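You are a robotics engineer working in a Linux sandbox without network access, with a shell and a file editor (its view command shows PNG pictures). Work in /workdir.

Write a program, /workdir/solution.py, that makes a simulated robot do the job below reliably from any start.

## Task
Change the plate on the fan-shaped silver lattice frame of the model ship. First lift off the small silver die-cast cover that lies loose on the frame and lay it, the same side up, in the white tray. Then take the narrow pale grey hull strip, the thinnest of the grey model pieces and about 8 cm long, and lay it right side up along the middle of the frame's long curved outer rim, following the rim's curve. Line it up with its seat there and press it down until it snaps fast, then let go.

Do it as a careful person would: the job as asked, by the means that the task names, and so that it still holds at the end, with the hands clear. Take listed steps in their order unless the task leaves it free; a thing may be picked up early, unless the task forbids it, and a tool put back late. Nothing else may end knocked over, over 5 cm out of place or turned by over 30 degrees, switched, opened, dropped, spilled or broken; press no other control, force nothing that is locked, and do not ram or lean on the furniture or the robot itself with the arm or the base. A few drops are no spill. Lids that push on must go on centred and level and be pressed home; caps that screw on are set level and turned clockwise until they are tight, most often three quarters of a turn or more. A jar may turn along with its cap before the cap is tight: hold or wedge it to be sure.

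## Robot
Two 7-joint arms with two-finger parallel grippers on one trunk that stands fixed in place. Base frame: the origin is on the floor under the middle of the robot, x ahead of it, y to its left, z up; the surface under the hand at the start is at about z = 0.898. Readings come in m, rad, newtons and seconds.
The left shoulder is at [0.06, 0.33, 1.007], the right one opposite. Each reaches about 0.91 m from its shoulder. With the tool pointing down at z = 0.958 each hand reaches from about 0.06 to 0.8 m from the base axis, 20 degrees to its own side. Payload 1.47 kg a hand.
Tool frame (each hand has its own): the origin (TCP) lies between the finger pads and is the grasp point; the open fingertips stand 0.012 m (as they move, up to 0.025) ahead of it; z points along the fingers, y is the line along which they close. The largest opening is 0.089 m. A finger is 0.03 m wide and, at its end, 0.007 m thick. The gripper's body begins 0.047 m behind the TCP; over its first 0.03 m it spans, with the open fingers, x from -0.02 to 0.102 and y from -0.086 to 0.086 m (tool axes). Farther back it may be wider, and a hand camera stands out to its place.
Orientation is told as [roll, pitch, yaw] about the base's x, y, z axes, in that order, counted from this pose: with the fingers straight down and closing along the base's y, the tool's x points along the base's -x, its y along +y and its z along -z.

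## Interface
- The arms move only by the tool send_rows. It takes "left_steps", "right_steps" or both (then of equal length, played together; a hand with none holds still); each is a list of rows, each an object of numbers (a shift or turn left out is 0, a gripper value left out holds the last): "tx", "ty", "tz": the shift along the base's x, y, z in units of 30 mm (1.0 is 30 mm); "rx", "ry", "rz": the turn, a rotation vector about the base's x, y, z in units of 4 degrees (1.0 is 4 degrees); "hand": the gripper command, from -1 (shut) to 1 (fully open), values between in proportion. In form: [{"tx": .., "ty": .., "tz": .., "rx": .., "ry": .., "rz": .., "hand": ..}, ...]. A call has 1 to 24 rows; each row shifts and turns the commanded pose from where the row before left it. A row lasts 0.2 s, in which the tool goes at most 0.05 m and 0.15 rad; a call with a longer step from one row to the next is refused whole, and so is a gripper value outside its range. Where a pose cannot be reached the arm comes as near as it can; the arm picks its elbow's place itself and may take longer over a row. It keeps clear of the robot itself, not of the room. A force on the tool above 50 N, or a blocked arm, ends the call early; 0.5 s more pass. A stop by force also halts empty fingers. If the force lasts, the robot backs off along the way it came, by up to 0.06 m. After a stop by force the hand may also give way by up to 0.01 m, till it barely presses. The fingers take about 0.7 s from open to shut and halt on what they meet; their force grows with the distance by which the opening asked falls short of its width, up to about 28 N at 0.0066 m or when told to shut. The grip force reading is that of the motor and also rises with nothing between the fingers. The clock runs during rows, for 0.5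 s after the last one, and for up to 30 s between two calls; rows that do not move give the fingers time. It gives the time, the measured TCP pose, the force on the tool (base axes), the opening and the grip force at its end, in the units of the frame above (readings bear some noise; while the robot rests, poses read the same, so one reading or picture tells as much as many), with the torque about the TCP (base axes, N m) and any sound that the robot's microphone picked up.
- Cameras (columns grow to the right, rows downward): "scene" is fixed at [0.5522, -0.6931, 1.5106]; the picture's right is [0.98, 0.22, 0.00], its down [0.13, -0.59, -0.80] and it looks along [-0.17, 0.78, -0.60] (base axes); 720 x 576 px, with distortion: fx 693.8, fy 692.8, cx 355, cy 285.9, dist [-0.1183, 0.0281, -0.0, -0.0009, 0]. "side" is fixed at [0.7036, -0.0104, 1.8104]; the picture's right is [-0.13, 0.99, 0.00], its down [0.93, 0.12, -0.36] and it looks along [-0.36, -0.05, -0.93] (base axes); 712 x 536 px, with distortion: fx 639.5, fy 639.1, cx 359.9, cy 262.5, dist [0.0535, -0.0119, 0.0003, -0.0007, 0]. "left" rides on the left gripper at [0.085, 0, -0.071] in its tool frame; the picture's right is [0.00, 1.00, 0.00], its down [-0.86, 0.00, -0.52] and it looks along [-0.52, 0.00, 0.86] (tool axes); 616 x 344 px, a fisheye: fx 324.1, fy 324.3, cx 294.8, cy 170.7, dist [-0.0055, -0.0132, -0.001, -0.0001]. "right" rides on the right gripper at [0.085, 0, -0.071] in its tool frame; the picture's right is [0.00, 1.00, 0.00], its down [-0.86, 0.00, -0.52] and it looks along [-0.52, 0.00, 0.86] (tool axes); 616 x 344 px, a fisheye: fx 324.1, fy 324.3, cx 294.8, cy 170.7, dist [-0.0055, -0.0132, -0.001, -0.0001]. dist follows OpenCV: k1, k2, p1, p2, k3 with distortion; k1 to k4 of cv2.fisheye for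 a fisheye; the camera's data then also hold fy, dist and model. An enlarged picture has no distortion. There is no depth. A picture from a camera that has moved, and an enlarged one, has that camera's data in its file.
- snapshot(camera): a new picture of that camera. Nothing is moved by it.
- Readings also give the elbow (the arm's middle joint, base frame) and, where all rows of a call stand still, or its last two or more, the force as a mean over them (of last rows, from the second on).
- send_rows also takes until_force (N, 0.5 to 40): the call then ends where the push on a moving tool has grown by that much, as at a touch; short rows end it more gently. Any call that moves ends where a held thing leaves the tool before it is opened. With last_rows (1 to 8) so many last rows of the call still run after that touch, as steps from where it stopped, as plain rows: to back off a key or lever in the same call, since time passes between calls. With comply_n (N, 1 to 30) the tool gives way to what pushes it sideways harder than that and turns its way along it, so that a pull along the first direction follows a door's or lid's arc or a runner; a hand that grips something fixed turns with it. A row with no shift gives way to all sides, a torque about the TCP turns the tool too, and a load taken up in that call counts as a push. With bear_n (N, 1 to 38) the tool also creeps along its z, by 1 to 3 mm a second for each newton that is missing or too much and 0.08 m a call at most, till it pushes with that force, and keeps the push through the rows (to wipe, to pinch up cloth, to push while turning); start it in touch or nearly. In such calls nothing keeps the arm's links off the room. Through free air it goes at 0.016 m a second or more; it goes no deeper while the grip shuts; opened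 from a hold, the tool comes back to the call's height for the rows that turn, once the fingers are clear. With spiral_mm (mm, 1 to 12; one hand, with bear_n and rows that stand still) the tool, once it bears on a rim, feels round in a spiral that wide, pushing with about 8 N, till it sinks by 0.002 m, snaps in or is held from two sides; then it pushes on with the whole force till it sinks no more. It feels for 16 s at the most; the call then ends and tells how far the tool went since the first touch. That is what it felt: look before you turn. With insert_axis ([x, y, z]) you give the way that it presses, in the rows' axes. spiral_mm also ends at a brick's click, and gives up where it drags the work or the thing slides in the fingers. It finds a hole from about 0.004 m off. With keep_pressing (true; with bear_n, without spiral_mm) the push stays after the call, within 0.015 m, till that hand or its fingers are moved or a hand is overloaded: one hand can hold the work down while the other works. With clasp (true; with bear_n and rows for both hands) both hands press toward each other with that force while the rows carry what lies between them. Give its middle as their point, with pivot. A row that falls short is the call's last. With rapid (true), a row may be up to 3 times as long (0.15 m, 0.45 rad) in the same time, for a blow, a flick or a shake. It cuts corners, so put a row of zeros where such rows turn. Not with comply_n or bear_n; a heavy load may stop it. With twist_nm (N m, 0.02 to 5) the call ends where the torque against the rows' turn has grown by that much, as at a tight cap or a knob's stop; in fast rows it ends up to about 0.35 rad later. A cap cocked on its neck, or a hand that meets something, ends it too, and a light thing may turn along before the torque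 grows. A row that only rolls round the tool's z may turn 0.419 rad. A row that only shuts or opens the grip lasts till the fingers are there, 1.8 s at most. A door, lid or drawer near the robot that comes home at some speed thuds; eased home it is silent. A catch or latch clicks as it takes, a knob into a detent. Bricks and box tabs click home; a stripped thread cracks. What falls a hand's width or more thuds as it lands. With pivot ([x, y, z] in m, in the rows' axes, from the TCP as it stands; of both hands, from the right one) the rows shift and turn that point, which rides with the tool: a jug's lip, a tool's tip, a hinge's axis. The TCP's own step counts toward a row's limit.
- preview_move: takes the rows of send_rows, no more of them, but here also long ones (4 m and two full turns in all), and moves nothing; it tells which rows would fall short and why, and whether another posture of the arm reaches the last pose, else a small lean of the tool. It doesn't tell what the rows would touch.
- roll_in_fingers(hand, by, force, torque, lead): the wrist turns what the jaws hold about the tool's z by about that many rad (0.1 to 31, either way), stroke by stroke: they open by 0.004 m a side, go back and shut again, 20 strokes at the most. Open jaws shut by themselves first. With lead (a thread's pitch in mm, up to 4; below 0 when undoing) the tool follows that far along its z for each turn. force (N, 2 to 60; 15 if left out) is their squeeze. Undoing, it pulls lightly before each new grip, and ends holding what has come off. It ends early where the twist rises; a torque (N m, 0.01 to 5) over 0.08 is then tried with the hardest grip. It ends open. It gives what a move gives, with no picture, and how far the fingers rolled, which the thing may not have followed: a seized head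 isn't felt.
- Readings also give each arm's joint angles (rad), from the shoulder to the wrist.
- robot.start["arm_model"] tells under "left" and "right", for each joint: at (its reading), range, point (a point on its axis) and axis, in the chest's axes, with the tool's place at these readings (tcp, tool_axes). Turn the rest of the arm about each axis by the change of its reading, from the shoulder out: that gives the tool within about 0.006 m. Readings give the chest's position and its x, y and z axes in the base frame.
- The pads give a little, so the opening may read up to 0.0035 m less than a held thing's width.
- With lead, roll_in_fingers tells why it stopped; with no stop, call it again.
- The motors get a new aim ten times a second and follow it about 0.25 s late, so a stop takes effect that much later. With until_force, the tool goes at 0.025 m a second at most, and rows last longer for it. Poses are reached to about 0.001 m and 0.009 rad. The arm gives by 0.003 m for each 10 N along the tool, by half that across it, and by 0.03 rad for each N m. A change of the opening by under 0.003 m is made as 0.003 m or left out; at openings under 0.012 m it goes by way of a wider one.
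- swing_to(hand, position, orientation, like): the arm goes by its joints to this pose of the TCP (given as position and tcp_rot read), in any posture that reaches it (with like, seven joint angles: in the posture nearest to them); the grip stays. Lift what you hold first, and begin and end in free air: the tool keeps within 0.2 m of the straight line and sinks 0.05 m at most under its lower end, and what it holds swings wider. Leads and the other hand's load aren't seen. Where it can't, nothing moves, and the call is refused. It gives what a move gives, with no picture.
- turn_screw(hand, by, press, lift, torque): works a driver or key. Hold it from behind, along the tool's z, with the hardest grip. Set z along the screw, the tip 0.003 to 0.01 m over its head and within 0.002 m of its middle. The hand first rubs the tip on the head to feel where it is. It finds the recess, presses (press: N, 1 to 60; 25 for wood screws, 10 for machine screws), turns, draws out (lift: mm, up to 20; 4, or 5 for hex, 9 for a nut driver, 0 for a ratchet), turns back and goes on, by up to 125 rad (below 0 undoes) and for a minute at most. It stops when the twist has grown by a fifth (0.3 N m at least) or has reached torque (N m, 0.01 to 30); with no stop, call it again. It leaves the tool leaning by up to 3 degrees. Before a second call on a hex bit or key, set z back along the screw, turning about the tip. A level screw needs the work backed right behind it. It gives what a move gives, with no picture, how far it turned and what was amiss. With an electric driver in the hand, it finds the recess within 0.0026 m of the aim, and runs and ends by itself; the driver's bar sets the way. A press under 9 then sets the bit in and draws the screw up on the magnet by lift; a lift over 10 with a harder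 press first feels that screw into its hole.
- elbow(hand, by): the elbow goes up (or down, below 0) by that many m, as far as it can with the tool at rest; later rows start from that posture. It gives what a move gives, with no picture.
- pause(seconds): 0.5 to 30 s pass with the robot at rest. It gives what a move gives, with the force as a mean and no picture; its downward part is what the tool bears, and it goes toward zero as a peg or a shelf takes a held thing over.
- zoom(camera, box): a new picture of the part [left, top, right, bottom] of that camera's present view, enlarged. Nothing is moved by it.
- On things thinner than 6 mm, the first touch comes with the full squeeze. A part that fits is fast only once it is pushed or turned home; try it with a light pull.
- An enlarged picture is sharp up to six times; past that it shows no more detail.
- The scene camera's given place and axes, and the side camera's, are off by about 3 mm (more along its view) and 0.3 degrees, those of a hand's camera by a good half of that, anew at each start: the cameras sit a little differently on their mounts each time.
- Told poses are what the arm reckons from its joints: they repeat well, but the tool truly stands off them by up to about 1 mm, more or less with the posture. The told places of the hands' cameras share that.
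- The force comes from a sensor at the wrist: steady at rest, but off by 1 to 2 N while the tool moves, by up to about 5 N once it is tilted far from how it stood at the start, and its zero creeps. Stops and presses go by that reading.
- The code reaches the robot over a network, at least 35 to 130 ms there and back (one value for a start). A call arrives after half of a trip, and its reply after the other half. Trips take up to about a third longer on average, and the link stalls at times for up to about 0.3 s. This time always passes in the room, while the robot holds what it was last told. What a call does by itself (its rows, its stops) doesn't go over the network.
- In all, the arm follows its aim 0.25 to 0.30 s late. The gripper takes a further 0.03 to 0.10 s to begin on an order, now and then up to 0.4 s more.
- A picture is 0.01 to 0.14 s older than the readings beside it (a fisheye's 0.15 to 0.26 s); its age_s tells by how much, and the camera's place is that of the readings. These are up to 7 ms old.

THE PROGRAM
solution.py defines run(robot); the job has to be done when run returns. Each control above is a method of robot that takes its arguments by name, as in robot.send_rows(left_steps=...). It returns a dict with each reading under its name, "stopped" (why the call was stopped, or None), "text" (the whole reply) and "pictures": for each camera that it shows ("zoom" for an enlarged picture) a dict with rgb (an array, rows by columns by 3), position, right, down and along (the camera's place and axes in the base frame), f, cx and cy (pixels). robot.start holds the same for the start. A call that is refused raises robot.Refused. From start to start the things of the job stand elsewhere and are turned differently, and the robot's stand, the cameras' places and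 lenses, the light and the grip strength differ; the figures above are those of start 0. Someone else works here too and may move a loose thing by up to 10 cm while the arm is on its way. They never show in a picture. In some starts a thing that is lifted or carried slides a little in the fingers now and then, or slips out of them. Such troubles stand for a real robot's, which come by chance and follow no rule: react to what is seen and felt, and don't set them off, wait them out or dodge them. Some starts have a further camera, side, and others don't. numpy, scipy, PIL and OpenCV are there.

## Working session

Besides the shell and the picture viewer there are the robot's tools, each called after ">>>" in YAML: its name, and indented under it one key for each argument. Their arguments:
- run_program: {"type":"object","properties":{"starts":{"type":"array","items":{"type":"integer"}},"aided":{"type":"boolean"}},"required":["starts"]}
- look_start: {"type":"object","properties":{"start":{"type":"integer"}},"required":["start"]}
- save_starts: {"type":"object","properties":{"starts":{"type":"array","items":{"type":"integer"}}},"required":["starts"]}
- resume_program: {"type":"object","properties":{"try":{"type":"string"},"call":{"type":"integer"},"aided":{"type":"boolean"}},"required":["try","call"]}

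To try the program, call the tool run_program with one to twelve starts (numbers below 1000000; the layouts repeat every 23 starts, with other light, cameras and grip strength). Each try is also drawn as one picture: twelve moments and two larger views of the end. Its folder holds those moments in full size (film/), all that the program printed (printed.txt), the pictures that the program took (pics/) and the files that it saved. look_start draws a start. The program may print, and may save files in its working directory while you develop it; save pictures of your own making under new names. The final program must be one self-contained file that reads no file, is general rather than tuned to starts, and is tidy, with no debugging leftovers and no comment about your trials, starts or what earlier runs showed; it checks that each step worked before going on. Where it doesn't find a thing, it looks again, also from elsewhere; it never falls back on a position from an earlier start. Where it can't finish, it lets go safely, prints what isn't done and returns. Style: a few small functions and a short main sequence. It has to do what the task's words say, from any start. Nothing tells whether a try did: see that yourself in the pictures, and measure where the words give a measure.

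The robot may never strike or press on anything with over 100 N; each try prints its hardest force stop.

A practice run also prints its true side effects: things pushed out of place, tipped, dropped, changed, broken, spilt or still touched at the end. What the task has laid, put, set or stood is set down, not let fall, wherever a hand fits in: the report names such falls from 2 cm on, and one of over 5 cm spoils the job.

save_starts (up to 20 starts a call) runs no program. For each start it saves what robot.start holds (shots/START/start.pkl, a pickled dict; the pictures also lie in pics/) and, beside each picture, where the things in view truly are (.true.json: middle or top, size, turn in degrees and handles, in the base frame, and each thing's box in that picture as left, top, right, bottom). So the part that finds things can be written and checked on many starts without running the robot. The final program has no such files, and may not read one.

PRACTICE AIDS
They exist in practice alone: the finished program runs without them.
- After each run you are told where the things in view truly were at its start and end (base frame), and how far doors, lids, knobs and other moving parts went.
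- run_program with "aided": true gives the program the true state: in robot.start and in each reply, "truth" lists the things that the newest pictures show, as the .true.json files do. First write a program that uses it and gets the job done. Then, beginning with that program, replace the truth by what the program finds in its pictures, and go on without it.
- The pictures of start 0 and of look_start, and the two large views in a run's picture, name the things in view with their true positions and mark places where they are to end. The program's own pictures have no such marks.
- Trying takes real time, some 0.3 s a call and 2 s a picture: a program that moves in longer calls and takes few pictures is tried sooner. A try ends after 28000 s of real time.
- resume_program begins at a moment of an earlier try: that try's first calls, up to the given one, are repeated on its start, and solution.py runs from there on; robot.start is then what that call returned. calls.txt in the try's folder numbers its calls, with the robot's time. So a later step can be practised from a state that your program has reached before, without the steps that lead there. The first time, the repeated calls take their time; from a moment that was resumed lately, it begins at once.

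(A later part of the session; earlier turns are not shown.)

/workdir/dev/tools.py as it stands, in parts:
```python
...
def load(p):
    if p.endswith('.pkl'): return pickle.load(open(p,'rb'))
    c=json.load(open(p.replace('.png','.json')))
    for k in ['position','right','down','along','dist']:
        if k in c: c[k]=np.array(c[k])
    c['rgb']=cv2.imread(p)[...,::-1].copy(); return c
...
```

```bash
cd /workdir && ls && ls dev runs && cat dev/base.py && cat dev/tools.py && cat dev/calib.py && cat dev/calib2.py
```

```text
dev
m0.png
m1.png
mont.py
pics
runs
shots
solution.py
start0
summ.py
t.py
dev:
base.py
cal.pkl
cal2.pkl
calib.py
calib2.py
e1.py
e2.py
e3.py
e4.py
e5.py
e6.py
tools.py

runs:
002_start0
003_start0
004_start0
005_start0
006_start0
007_start0
008_start0
009_start0
010_start0
011_start0
import numpy as np, cv2, pickle
from scipy.spatial.transform import Rotation as Rot
R0 = np.diag([-1.0, 1.0, -1.0])
class Arm:
    def __init__(s, robot, side):
        s.r, s.side = robot, side
        s.last = robot.start
        s.cp, s.cr = s.pos, s.rot
    @property
    def pos(s): return np.array(s.last[s.side+'_position'])
    @property
    def rot(s): return Rot.from_euler('xyz', s.last[s.side+'_tcp_rot'])
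    def rows(s, rows, **kw):
        s.last = s.r.send_rows(**{s.side+'_steps': rows}, **kw)
        p0 = s.cp.copy()
        for w in rows:
            s.cp = s.cp + 0.03*np.array([w.get(k,0) for k in ('tx','ty','tz')])
            s.cr = Rot.from_rotvec(np.radians(4)*np.array([w.get(k,0) for k in ('rx','ry','rz')]))*s.cr
        st = s.last['stopped']
        if st or 'bear_n' in kw:
            if st and "row's line" in st:
                d = s.cp-p0; d /= np.linalg.norm(d); s.cp = p0 + d*((s.pos-p0)@d)
            else:
                s.cp, s.cr = s.pos, s.rot
        return s.last
    def go(s, p, yaw=None, pitch=0, roll=0, hand=None, step=0.04, **kw):
        d = np.array(p) - s.cp
        if yaw is None: rv = np.zeros(3)
        else:
            tgt = Rot.from_euler('z', yaw)*Rot.from_euler('y', pitch)*Rot.from_euler('x', roll)
            rv = (tgt*s.cr.inv()).as_rotvec()
        n = int(max(1, np.ceil(np.linalg.norm(d)/step), np.ceil(np.linalg.norm(rv)/0.14)))
        row = dict(zip(['tx','ty','tz','rx','ry','rz'], map(float, np.r_[d/0.03, np.degrees(rv)/4]/n)))
        if hand is not None: row['hand'] = hand
        while n > 0:
            s.rows([row]*min(n,24), **kw); n -= 24
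        return s.last
def project(cam, P):
    P = np.atleast_2d(P) - cam['position']
    X = np.stack([P@cam['right'], P@cam['down'], P@cam['along']], -1)
    a, b = X[...,0]/X[...,2], X[...,1]/X[...,2]
    d = cam.get('dist')
    if d is not None and cam.get('model') == 'fisheye':
        r = np.hypot(a,b)+1e-12; t = np.arctan(r)
        k = t*(1+d[0]*t**2+d[1]*t**4+d[2]*t**6+d[3]*t**8)/r
        a, b = a*k, b*k
    elif d is not None:
        r2 = a*a+b*b; k = 1+d[0]*r2+d[1]*r2**2+d[4]*r2**3
        a, b = a*k+2*d[2]*a*b+d[3]*(r2+2*a*a), b*k+d[2]*(r2+2*b*b)+2*d[3]*a*b
    return np.stack([cam['cx']+cam['f']*a, cam['cy']+cam.get('fy',cam['f'])*b], -1)
PICS = {}
def keep(name, pic):
    PICS[name] = pic
    cv2.imwrite('my_'+name+'.png', pic['rgb'][...,::-1])
    pickle.dump(pic, open('my_'+name+'.pkl','wb'))
def zoom_at(robot, camname, cam, P, half, name):
    u, v = project(cam, np.array(P))[0]
    H, W = cam['rgb'].shape[:2]
    hh = half*H/W
    u = min(max(u, half), W-half); v = min(max(v, hh), H-hh)
    r = robot.zoom(camera=camname, box=[int(u-half), int(v-hh), int(u+half), int(v+hh)])
    keep(name, r['pictures']['zoom'])
    return r
def truth(r):
    return {t['name']: t for t in r.get('truth', [])}
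def brief(r, side, tag=''):
    print(tag, 't', r['clock'], 'p', r[side+'_position'], 'rot', r[side+'_tcp_rot'], 'F', r[side+'_contact_force'], 'T', r[side+'_ft_torque'], 'open', r[side+'_opening'], 'g', r[side+'_grip_force'], 'stop', (r['stopped'] or '')[:70],
          {k:v for k,v in r.items() if not any(k.endswith(e) for e in ['position','tcp_rot','contact_force','ft_torque','opening','grip_force','angles','elbow','axes','text','clock','stopped','pictures','truth','z of','hand)','arm_model','mean force'])})
def cmd(o): return float(np.clip(o/0.0887*2-1,-1,1))
def snap(robot, c, name):
    r = robot.snapshot(camera=c); cam = r['pictures'][c]; keep(name, cam)
    for n,t in truth(r).items():
        if n in ('narrow hull strip','die-cast hull cover','metal ship frame'): print('   ',name,n,t['centre'],t['yaw'],t['tilt'],t['foot_top_z'])
    return cam
import sys; sys.path.insert(0,'/workdir/dev')
from base import *
import json
def load(p):
    if p.endswith('.pkl'): return pickle.load(open(p,'rb'))
    c=json.load(open(p.replace('.png','.json')))
    for k in ['position','right','down','along','dist']:
        if k in c: c[k]=np.array(c[k])
    c['rgb']=cv2.imread(p)[...,::-1].copy(); return c
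def ortho(cam,c,z,hx,hy,res,grid=0.01,yaw=0):
    xs=np.arange(-hx,hx+res/2,res); ys=np.arange(-hy,hy+res/2,res)
    X,Y=np.meshgrid(xs,ys,indexing='ij')
    cs,sn=np.cos(yaw),np.sin(yaw)
    P=np.stack([c[0]+cs*X-sn*Y,c[1]+sn*X+cs*Y,np.full_like(X,z)],-1)
    uv=project(cam,P).astype(np.float32)
    im=cv2.remap(cam['rgb'],uv[...,0],uv[...,1],cv2.INTER_CUBIC)[...,::-1].copy()
    if grid:
        ov=im.copy()
        for g in np.arange(-30,31)*grid:
            r=int(round((g+hx)/res)); q=int(round((g+hy)/res))
            if 0<=r<len(xs): cv2.line(ov,(0,r),(len(ys),r),(0,255,0),1); cv2.putText(im,'%g'%round(g*1000,1),(2,r-2),0,0.4,(0,255,255),1);cv2.putText(ov,'%g'%round(g*1000,1),(2,r-2),0,0.4,(0,255,255),1)
            if 0<=q<len(ys): cv2.line(ov,(q,0),(q,len(xs)),(0,255,0),1); cv2.putText(im,'%g'%round(g*1000,1),(q+2,12),0,0.4,(0,255,255),1);cv2.putText(ov,'%g'%round(g*1000,1),(q+2,12),0,0.4,(0,255,255),1)
        im=cv2.addWeighted(im,0.7,ov,0.3,0)
    return im
from tools import *
from scipy.ndimage import gaussian_filter1d, map_coordinates
from scipy.optimize import least_squares
d='/workdir/runs/011_start0/my_'
cams=[load(d+'z%02d.pkl'%k) for k in range(20)]
def seg(a,b,z,step=2.0,trim=0):
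    a,b=np.array(a,float),np.array(b,float); L=np.linalg.norm(b-a); t=(b-a)/L
    s=np.arange(trim+step/2,L-trim,step) if step>0 else np.linspace(trim,L-trim,-step)
    return np.c_[a+s[:,None]*t,np.full(len(s),z)], np.tile([t[1],-t[0],0],(len(s),1))
def pol(r,a): return np.array([r*np.cos(np.radians(a)),r*np.sin(np.radians(a))])
def frame_model(q):
    r=q[:4]; ws,wa,za=q[4:7]
    P,N,K=[],[],[]
    for a in (-30,-15,0,15,30):
        for i in range(3):
            p,n=seg(pol(r[i],a),pol(r[i+1],a),0,-14,8)
            for s in (1,-1): P.append(p+s*n*ws/2); N.append(s*n); K+=[0]*len(p)
    for i in range(4):
        for a in range(-30,30,10):
            p,n=seg(pol(r[i],a),pol(r[i],a+10),za,-(6+3*i),1.5)
            for s in (1,-1): P.append(p+s*n*wa/2); N.append(s*n); K+=[1+i]*len(p)
    P=np.vstack(P); P[:,0]-=r[3]
    return P/1000,np.vstack(N),np.array(K)
def gray(c):
    if 'g' not in c: c['g']=c['rgb'].astype(np.float32).mean(2)
    return c['g']
def measure(c,P,N,reach,sig=0.00012):
    s=np.linspace(-reach,reach,61); ds=s[1]-s[0]
    uv=project(c,P[:,None]+s[None,:,None]*N[:,None])
    prof=map_coordinates(gray(c),[uv[...,1],uv[...,0]],order=1,cval=np.nan)
    g=-gaussian_filter1d(prof,max(1.5,sig/ds),axis=1,order=1)
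    ok=np.isfinite(g).all(1); g=np.nan_to_num(g)
    k=np.clip(g.argmax(1),1,59); i=np.arange(len(k))
    a,b,e=g[i,k-1],g[i,k],g[i,k+1]
    off=s[k]+ds*np.clip(0.5*(a-e)/(a-2*b+e-1e-9),-1,1)
    con=np.nan_to_num(prof[i,np.clip(k-8,0,60)]-prof[i,np.clip(k+8,0,60)])
    return off,ok&(con>15)&(k>1)&(k<59)
def jac(c,P,N,up,o):
    ray=P-c['position']; m=N-up*((N*ray).sum(1)/(ray@up))[:,None]
    return np.c_[m,np.cross(P-o,m)]
def fit(c,M,R,t,reaches=(0.005,0.003,0.002,0.0012,0.001),prior=None):
    for reach in reaches:
        P=M[0]@R.T+t; N=M[1]@R.T
        off,ok=measure(c,P,N,reach); J=jac(c,P,N,R[:,2],t)
        x=np.zeros(6)
        for it in range(10):
            w=ok/(1+((off-J@x)/(reach/(3 if it<3 else 7)))**2)
            A=J.T@(J*w[:,None])+np.diag([1e-3]*3+[1e-3]*3)
            x=np.linalg.solve(A,J.T@(w*off))
        t=t+x[:3]; R=Rot.from_rotvec(x[3:]).as_matrix()@R
    return R,t,off-J@x,ok
if __name__=='__main__':
    q=np.array([115,169.6,224.2,278.8,6.8,5.8,0.0])
    R0_=Rot.from_euler('z',-0.02).as_matrix(); t0=np.array([0.513,-0.103,0.907])
    poses=[(R0_,t0)]*20
    for outer in range(5):
        M=frame_model(q); rows=[]; 
        H=np.zeros((7,7)); b=np.zeros(7)
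        for k,c in enumerate(cams[:19]):
            R,t,res,ok=fit(c,M,*poses[k],reaches=(0.005,0.004,0.003,0.002,0.0012,0.001) if outer==0 else (0.0015,0.001))
            poses[k]=(R,t)
            inl=ok&(np.abs(res)<0.0005)
            if outer==4: print(k,np.round(t*1000,2),np.round(Rot.from_matrix(R).as_rotvec()*57.3,2),inl.sum(),ok.sum(),'rms %.3f'%(1000*res[inl].std()))
            P=M[0]@R.T+t; N=M[1]@R.T; J=jac(c,P,N,R[:,2],t)
            D=np.stack([(J[:,:3]*((frame_model(q+np.eye(7)[j]*0.01)[0]-M[0])@R.T/0.01)).sum(1) for j in range(7)],1)
            Ji,Di,ri=J[inl],D[inl],res[inl]
            Dp=Di-Ji@np.linalg.lstsq(Ji,Di,rcond=None)[0]
            H+=Dp.T@Dp; b+=Dp.T@ri
        H[3,3]+=1e3
        q=q+np.linalg.solve(H,b); print(np.round(q,2))
    pickle.dump((q,poses),open('/workdir/dev/cal.pkl','wb'))
    # hand-eye: camera error + common frame pose + scale
    def res(x):
        out=[]
        for k,c in enumerate(cams[:19]):
            A=np.c_[c['right'],c['down'],c['along']]; R,t=poses[k]
            tc=A.T@(t-c['position'])*(1+x[12]); Rc=A.T@R
            At=A@Rot.from_rotvec(x[3:6]).as_matrix()
            tw=c['position']+A@x[:3]+At@tc; Rw=At@Rc
            out.append(np.r_[(tw-x[6:9])*1000,(Rot.from_matrix(Rw)*Rot.from_rotvec(x[9:12]).inv()).as_rotvec()*100])
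        return np.concatenate(out)
    s=least_squares(res,np.r_[np.zeros(6),t0,0,0,0,0],loss='soft_l1',f_scale=0.3)
    print(np.round(s.x,4)); print(np.round(res(s.x).reshape(-1,6),2))
from calib import *
def frame_model2(q):
    r=q[:4]; ws=q[4:7]; wa=q[7:11]; za=q[11]
    P,N=[],[]
    for a in (-30,-15,0,15,30):
        for i in range(3):
            p,n=seg(pol(r[i],a),pol(r[i+1],a),0,-14,8)
            for s in (1,-1): P.append(p+s*n*ws[abs(a)//15]/2); N.append(s*n)
    for i in range(4):
        for a in range(-30,30,10):
            p,n=seg(pol(r[i],a),pol(r[i],a+10),za,-(6+3*i),1.5)
            for s in (1,-1): P.append(p+s*n*wa[i]/2); N.append(s*n)
    P=np.vstack(P); P[:,0]-=r[3]
    return P/1000,np.vstack(N)
def biased(M,c,R,t,b):
    P=M[0]@R.T+t; N=M[1]@R.T; ray=P-c['position']; tan=(N*ray).sum(1)/-ray[:,2]
    return M[0]-M[1]*(b/1000/(1+np.exp(tan/0.08)))[:,None],M[1]
if __name__=='__main__':
    q0,poses=pickle.load(open('cal.pkl','rb'))
    q=np.r_[q0[:4],7,7,8,6.6,6.6,6.6,6.6,-0.3,0.2]; n=len(q)
    for outer in range(6):
        M0=frame_model2(q)
        x=M0[0][:,0]*1000; y=M0[0][:,1]*1000
        use=~((np.abs(y)<52)&(x>-70)&(x<-36))&~((np.abs(y)<42)&(x>-12))
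        H=np.zeros((n,n)); b=np.zeros(n)
        for k,c in enumerate(cams[:19]):
            def mk(qq): 
                m=biased(frame_model2(qq),c,*poses[k],qq[-1]); return m[0][use],m[1][use]
            M=mk(q)
            R,t,res,ok=fit(c,M,*poses[k],reaches=(0.0015,0.001))
            poses[k]=(R,t); M=mk(q)
            inl=ok&(np.abs(res)<0.0004)
            if outer==5: print(k,np.round(t*1000,2),np.round(Rot.from_matrix(R).as_rotvec()*57.3,2),inl.sum(),ok.sum(),'rms %.3f'%(1000*res[inl].std()))
            P=M[0]@R.T+t; N=M[1]@R.T; J=jac(c,P,N,R[:,2],t)
            D=np.stack([(J[:,:3]*((mk(q+np.eye(n)[j]*0.01)[0]-M[0])@R.T/0.01)).sum(1) for j in range(n)],1)
            Ji,Di,ri=J[inl],D[inl],res[inl]
            Dp=Di-Ji@np.linalg.lstsq(Ji,Di,rcond=None)[0]
            H+=Dp.T@Dp; b+=Dp.T@ri
        H[3,3]+=1e3
        q=q+np.linalg.solve(H,b)
    print(np.round(q,2).tolist())
    def res(x):
        out=[]
        for k,c in enumerate(cams[:19]):
            A=np.c_[c['right'],c['down'],c['along']]; R,t=poses[k]
            tc=A.T@(t-c['position'])*(1+x[12]); Rc=A.T@R
            At=A@Rot.from_rotvec(x[3:6]).as_matrix()
            tw=c['position']+A@x[:3]+At@tc; Rw=At@Rc
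            out.append(np.r_[(tw-x[6:9])*1000,(Rot.from_matrix(Rw)*Rot.from_rotvec(x[9:12]).inv()).as_rotvec()*100])
        return np.concatenate(out)
    s=least_squares(res,np.r_[np.zeros(6),poses[0][1],0,0,0,0],loss='soft_l1',f_scale=0.3)
    print(np.round(s.x,4).tolist()); print(np.round(res(s.x).reshape(-1,6),2))
    pickle.dump((q,poses,s.x),open('cal2.pkl','wb'))
```

View /workdir/start0/pics/000_scene.png

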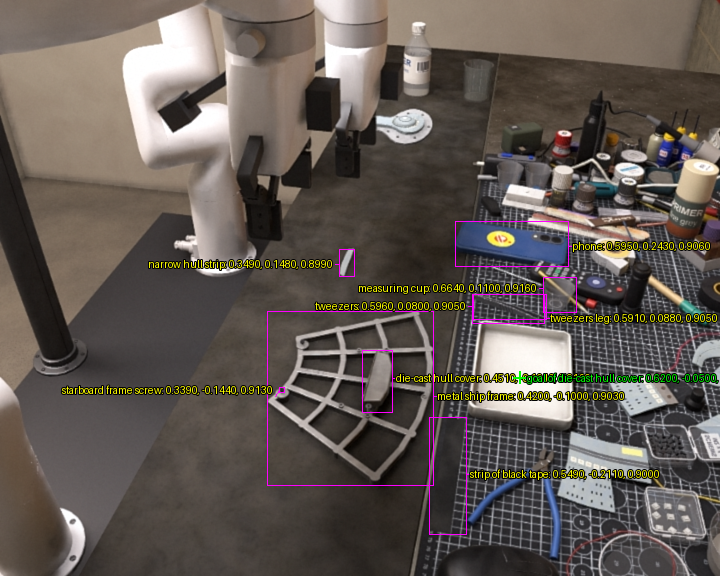

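View /workdir/start0/pics/000_side.png

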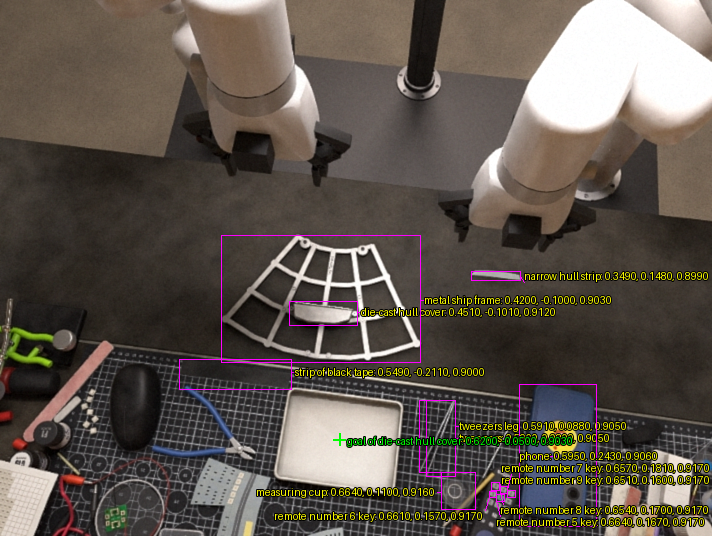

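```bash
cd /workdir && ls shots/0 shots/0/pics && python3 - <<'E'
import pickle,json,glob
s=pickle.load(open('shots/1/start.pkl','rb'))
print(s.keys())
for k,v in s['pictures'].items(): print(k,{a:(b if a!='rgb' else b.shape) for a,b in v.items()})
for n in range(12):
    T={}
    for f in glob.glob(f'shots/{n}/pics/*.true.json'):
        j=json.load(open(f))
        for t in (j if isinstance(j,list) else j.get('things',j)):
            T[t['name']]=t
    s=pickle.load(open(f'shots/{n}/start.pkl','rb'))
    print(n,[(k,T[k].get('centre'),T[k].get('yaw')) for k in ('narrow hull strip','die-cast hull cover','metal ship frame') if k in T], s['left_position'], s['right_position'])
print(list(T))
print(T['narrow hull strip'])
E
cat dev/e6.py; ls runs/011_start0 runs/002_start0 runs/010_start0
```

```text
shots/0:
pics
start.pkl

shots/0/pics:
000_left.json
000_left.png
000_left.true.json
000_right.json
000_right.png
000_right.true.json
000_scene.json
000_scene.png
000_scene.true.json
000_side.json
000_side.png
000_side.true.json
dict_keys(['stopped', 'text', 'clock', 'left_position', 'left_tcp_rot', 'left_contact_force', 'left_ft_torque', 'left_opening', 'left_grip_force', 'left_joint angles', 'left_elbow', 'right_position', 'right_tcp_rot', 'right_contact_force', 'right_ft_torque', 'right_opening', 'right_grip_force', 'right_joint angles', 'right_elbow', 'chest position', 'chest axes', 'pictures', 'arm_model'])
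scene {'position': array([0.7237, 0.6789, 1.4421]), 'right': array([-0.9167,  0.3995,  0.    ]), 'down': array([ 0.1988,  0.4562, -0.8674]), 'along': array([-0.3465, -0.7952, -0.4976]), 'f': 625.8, 'cx': 355.0, 'cy': 285.9, 'fy': 624.9, 'dist': array([-0.1183,  0.0281, -0.    , -0.0009,  0.    ]), 'model': 'radial', 'age_s': 0.036, 'rgb': (576, 720, 3)}
right {'position': array([ 0.2709, -0.1629,  1.1898]), 'right': array([2.e-04, 1.e+00, 9.e-04]), 'down': array([ 8.553e-01, -6.000e-04,  5.181e-01]), 'along': array([ 5.181e-01,  6.000e-04, -8.553e-01]), 'f': 324.1, 'cx': 294.8, 'cy': 170.7, 'fy': 324.3, 'dist': array([-0.0055, -0.0132, -0.001 , -0.0001]), 'model': 'fisheye', 'age_s': 0.188, 'rgb': (344, 616, 3)}
left {'position': array([0.3187, 0.2267, 1.1741]), 'right': array([6.e-04, 1.e+00, 6.e-04]), 'down': array([ 8.56e-01, -8.00e-04,  5.17e-01]), 'along': array([ 5.17e-01,  1.00e-04, -8.56e-01]), 'f': 324.1, 'cx': 294.8, 'cy': 170.7, 'fy': 324.3, 'dist': array([-0.0055, -0.0132, -0.001 , -0.0001]), 'model': 'fisheye', 'age_s': 0.183, 'rgb': (344, 616, 3)}
side {'position': array([0.6397, 0.0837, 1.8436]), 'right': array([-0.192 ,  0.9814,  0.    ]), 'down': array([ 0.9543,  0.1867, -0.2335]), 'along': array([-0.2292, -0.0448, -0.9724]), 'f': 589.6, 'cx': 359.9, 'cy': 262.5, 'fy': 589.3, 'dist': array([ 0.0535, -0.0119,  0.0003, -0.0007,  0.    ]), 'model': 'radial', 'age_s': 0.099, 'rgb': (536, 712, 3)}
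0 [('narrow hull strip', [0.349, 0.148, 0.899], -90.0), ('die-cast hull cover', [0.451, -0.101, 0.912], -90.0), ('metal ship frame', [0.42, -0.1, 0.903], -90.0)] [0.3733, 0.1193, 1.1038] [0.361, -0.1521, 1.1814]
1 [('narrow hull strip', [0.449, 0.198, 0.899], -90.0), ('die-cast hull cover', [0.513, -0.051, 0.912], -90.0), ('metal ship frame', [0.482, -0.05, 0.903], -90.0)] [0.4039, 0.2258, 1.1028] [0.3569, -0.1615, 1.1191]
2 [('narrow hull strip', [0.399, 0.148, 0.899], -90.0), ('die-cast hull cover', [0.421, -0.193, 0.912], -90.0), ('metal ship frame', [0.39, -0.192, 0.903], -90.0)] [0.3846, 0.0777, 1.1026] [0.3294, -0.2112, 1.1932]
3 [('narrow hull strip', [0.449, 0.148, 0.899], -90.0), ('die-cast hull cover', [0.511, -0.101, 0.912], -90.0), ('metal ship frame', [0.48, -0.1, 0.903], -90.0)] [0.3679, 0.1332, 1.2034] [0.3666, -0.1378, 1.136]
4 [('narrow hull strip', [0.399, 0.198, 0.899], -90.0), ('die-cast hull cover', [0.421, -0.161, 0.912], -90.0), ('metal ship frame', [0.39, -0.16, 0.903], -90.0)] [0.3801, 0.094, 1.1732] [0.3636, -0.1465, 1.125]
5 [('narrow hull strip', [0.399, 0.198, 0.899], -90.0), ('die-cast hull cover', [0.496, -0.051, 0.912], -90.0), ('metal ship frame', [0.465, -0.05, 0.903], -90.0)] [0.3509, 0.1741, 1.202] [0.3675, -0.1345, 1.2037]
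6 [('narrow hull strip', [0.399, 0.148, 0.899], -90.0), ('die-cast hull cover', [0.503, -0.101, 0.912], -90.0), ('metal ship frame', [0.472, -0.1, 0.903], -90.0)] [0.372, 0.122, 1.1728] [0.3641, -0.1424, 1.1178]
7 [('narrow hull strip', [0.349, 0.098, 0.899], -90.0), ('die-cast hull cover', [0.319, -0.151, 0.912], -90.0), ('metal ship frame', [0.288, -0.15, 0.903], -90.0)] [0.3756, 0.1125, 1.1754] [0.3605, -0.2895, 1.123]
8 [('narrow hull strip', [0.399, 0.198, 0.899], -90.0), ('die-cast hull cover', [0.421, 0.002, 0.912], -90.0), ('metal ship frame', [0.39, 0.003, 0.903], -90.0)] [0.3538, 0.1682, 1.192] [0.3739, -0.1154, 1.2037]
9 [('narrow hull strip', [0.399, 0.148, 0.899], -90.0), ('die-cast hull cover', [0.48, -0.101, 0.912], -90.0), ('metal ship frame', [0.449, -0.1, 0.903], -90.0)] [0.3661, 0.1382, 1.1231] [0.3607, -0.1523, 1.1712]
10 [('narrow hull strip', [0.399, 0.198, 0.899], -90.0), ('die-cast hull cover', [0.458, -0.051, 0.912], -90.0), ('metal ship frame', [0.427, -0.05, 0.903], -90.0)] [0.3519, 0.1718, 1.1148] [0.3773, -0.1036, 1.1302]
11 [('narrow hull strip', [0.399, 0.148, 0.899], -90.0), ('die-cast hull cover', [0.421, -0.169, 0.912], -90.0), ('metal ship frame', [0.39, -0.168, 0.903], -90.0)] [0.3777, 0.1037, 1.1161] [0.3319, -0.2074, 1.1889]
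['die-cast hull cover', 'parts tray', 'metal ship frame', 'narrow hull strip', 'starboard frame screw', 'port frame screw', 'tweezers', 'tweezers leg', 'phone', 'remote number 9 key', 'remote number 8 key', 'measuring cup', 'strip of black tape', 'cable clip', 'wooden stick']
{'name': 'narrow hull strip', 'centre': [0.399, 0.148, 0.899], 'size': [0.074, 0.01, 0.003], 'yaw': -90.0, 'tilt': 0, 'foot_top_z': [0.897, 0.901], 'box': [302, 104, 376, 116]}
def run(robot):
    L, R = Arm(robot,'left'), Arm(robot,'right')
    rim=np.array([0.508,-0.103,0.909]); fr=np.array([0.422,-0.101,0.907]); cv=np.array([0.453,-0.103,0.915])
    L.go(L.cp+[0,0,0.03],hand=1)
    k=0
    def view(yaw, tgt, back, z, half, pitch=0):
        nonlocal k
        d=np.array([np.cos(yaw),np.sin(yaw),0])
        p=tgt+d*back; p[2]=z
        L.go(p,yaw,pitch=pitch)
        cam = robot.snapshot(camera='left')['pictures']['left']; keep('v%02d'%k,cam)
        zoom_at(robot,'left',cam,tgt,half,'z%02d'%k); k+=1
    for yaw in [0,np.pi/2,np.pi,1.5*np.pi]:
        view(yaw,fr,0.02,1.08,200)
        view(yaw,rim,0.0,0.965,130)
        view(yaw,rim,0.05,0.99,130)
        view(yaw,cv,0.03,0.99,150)
    L.go([0.42,-0.1,1.05],np.pi)
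    view(np.pi/2,rim,0.0,1.0,130,pitch=-0.5)
    view(0,cv,-0.03,1.0,130,pitch=-0.5)
    view(np.pi/2,cv,-0.03,1.0,130,pitch=-0.5)
    view(0,np.array([0.62,-0.05,0.91]),0.0,1.05,150)
    for side,A in (('left',L),('right',R)):
        for x in [0.66,0.68,0.70,0.72]:
            d=(np.array([x,0,0.935])-A.cp)/0.03
            rv=np.degrees((Rot.from_euler('z',np.pi/2 if side=='left' else -np.pi/2)*A.cr.inv()).as_rotvec())/4
            r=robot.preview_move(**{side+'_steps':[dict(zip(['tx','ty','tz','rx','ry','rz'],map(float,np.r_[d,rv])))]})
            print(side,x,r['text'])
runs/002_start0:
calls.txt
film
film.png
my_cover1.pkl
my_cover1.png
my_frame1.pkl
my_frame1.png
my_l1.pkl
my_l1.png
my_l2.pkl
my_l2.png
my_r1.pkl
my_r1.png
my_r2.pkl
my_r2.png
my_r3.pkl
my_r3.png
my_rim1.pkl
my_rim1.png
my_rim2.pkl
my_rim2.png
my_rim3.pkl
my_rim3.png
my_rim4.pkl
my_rim4.png
my_scene_cover.pkl
my_scene_cover.png
my_scene_strip.pkl
my_scene_strip.png
my_side_cover.pkl
my_side_cover.png
my_side_strip.pkl
my_side_strip.png
my_strip1.pkl
my_strip1.png
my_strip2.pkl
my_strip2.png
my_strip3.pkl
my_strip3.png
my_strip4.pkl
my_strip4.png
pics
printed.txt
solution.py

runs/010_start0:
calls.txt
film
film.png
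my_c.pkl
my_c.png
my_cz.pkl
my_cz.png
my_d.pkl
my_d.png
my_dz.pkl
my_dz.png
my_e.pkl
my_e.png
my_ez.pkl
my_ez.png
my_s.pkl
my_s.png
my_sz2.pkl
my_sz2.png
pics
printed.txt
solution.py

runs/011_start0:
calls.txt
film
film.png
my_v00.pkl
my_v00.png
my_v01.pkl
my_v01.png
my_v02.pkl
my_v02.png
my_v03.pkl
my_v03.png
my_v04.pkl
my_v04.png
my_v05.pkl
my_v05.png
my_v06.pkl
my_v06.png
my_v07.pkl
my_v07.png
my_v08.pkl
my_v08.png
my_v09.pkl
my_v09.png
my_v10.pkl
my_v10.png
my_v11.pkl
my_v11.png
my_v12.pkl
my_v12.png
my_v13.pkl
my_v13.png
my_v14.pkl
my_v14.png
my_v15.pkl
my_v15.png
my_v16.pkl
my_v16.png
my_v17.pkl
my_v17.png
my_v18.pkl
my_v18.png
my_v19.pkl
my_v19.png
my_z00.pkl
my_z00.png
my_z01.pkl
my_z01.png
my_z02.pkl
my_z02.png
my_z03.pkl
my_z03.png
my_z04.pkl
my_z04.png
my_z05.pkl
my_z05.png
my_z06.pkl
my_z06.png
my_z07.pkl
my_z07.png
my_z08.pkl
my_z08.png
my_z09.pkl
my_z09.png
my_z10.pkl
my_z10.png
my_z11.pkl
my_z11.png
my_z12.pkl
my_z12.png
my_z13.pkl
my_z13.png
my_z14.pkl
my_z14.png
my_z15.pkl
my_z15.png
my_z16.pkl
my_z16.png
my_z17.pkl
my_z17.png
my_z18.pkl
my_z18.png
my_z19.pkl
my_z19.png
pics
printed.txt
solution.py
```

```bash
cd /workdir && python3 mont.py m0.png 4 $(for n in 0 1 2 3 4 5 6 7 8 9 10 11; do ls shots/$n/pics/*scene.png; done) && python3 mont.py m1.png 4 $(for n in 0 1 2 3 4 5 6 7 8 9 10 11; do ls shots/$n/pics/*left.png; done) && cat mont.py
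```

```text
import cv2,sys,numpy as np
out,cols=sys.argv[1],int(sys.argv[2])
ims=[cv2.imread(f) for f in sys.argv[3:]]
H=max(i.shape[0] for i in ims); W=max(i.shape[1] for i in ims)
rows=(len(ims)+cols-1)//cols
M=np.zeros((rows*H,cols*W,3),np.uint8)
for k,i in enumerate(ims):
    y,x=k//cols*H,k%cols*W
    M[y:y+i.shape[0],x:x+i.shape[1]]=i
    cv2.putText(M,sys.argv[3+k][-40:],(x+3,y+14),0,0.45,(0,255,255),1)
cv2.imwrite(out,M)
```

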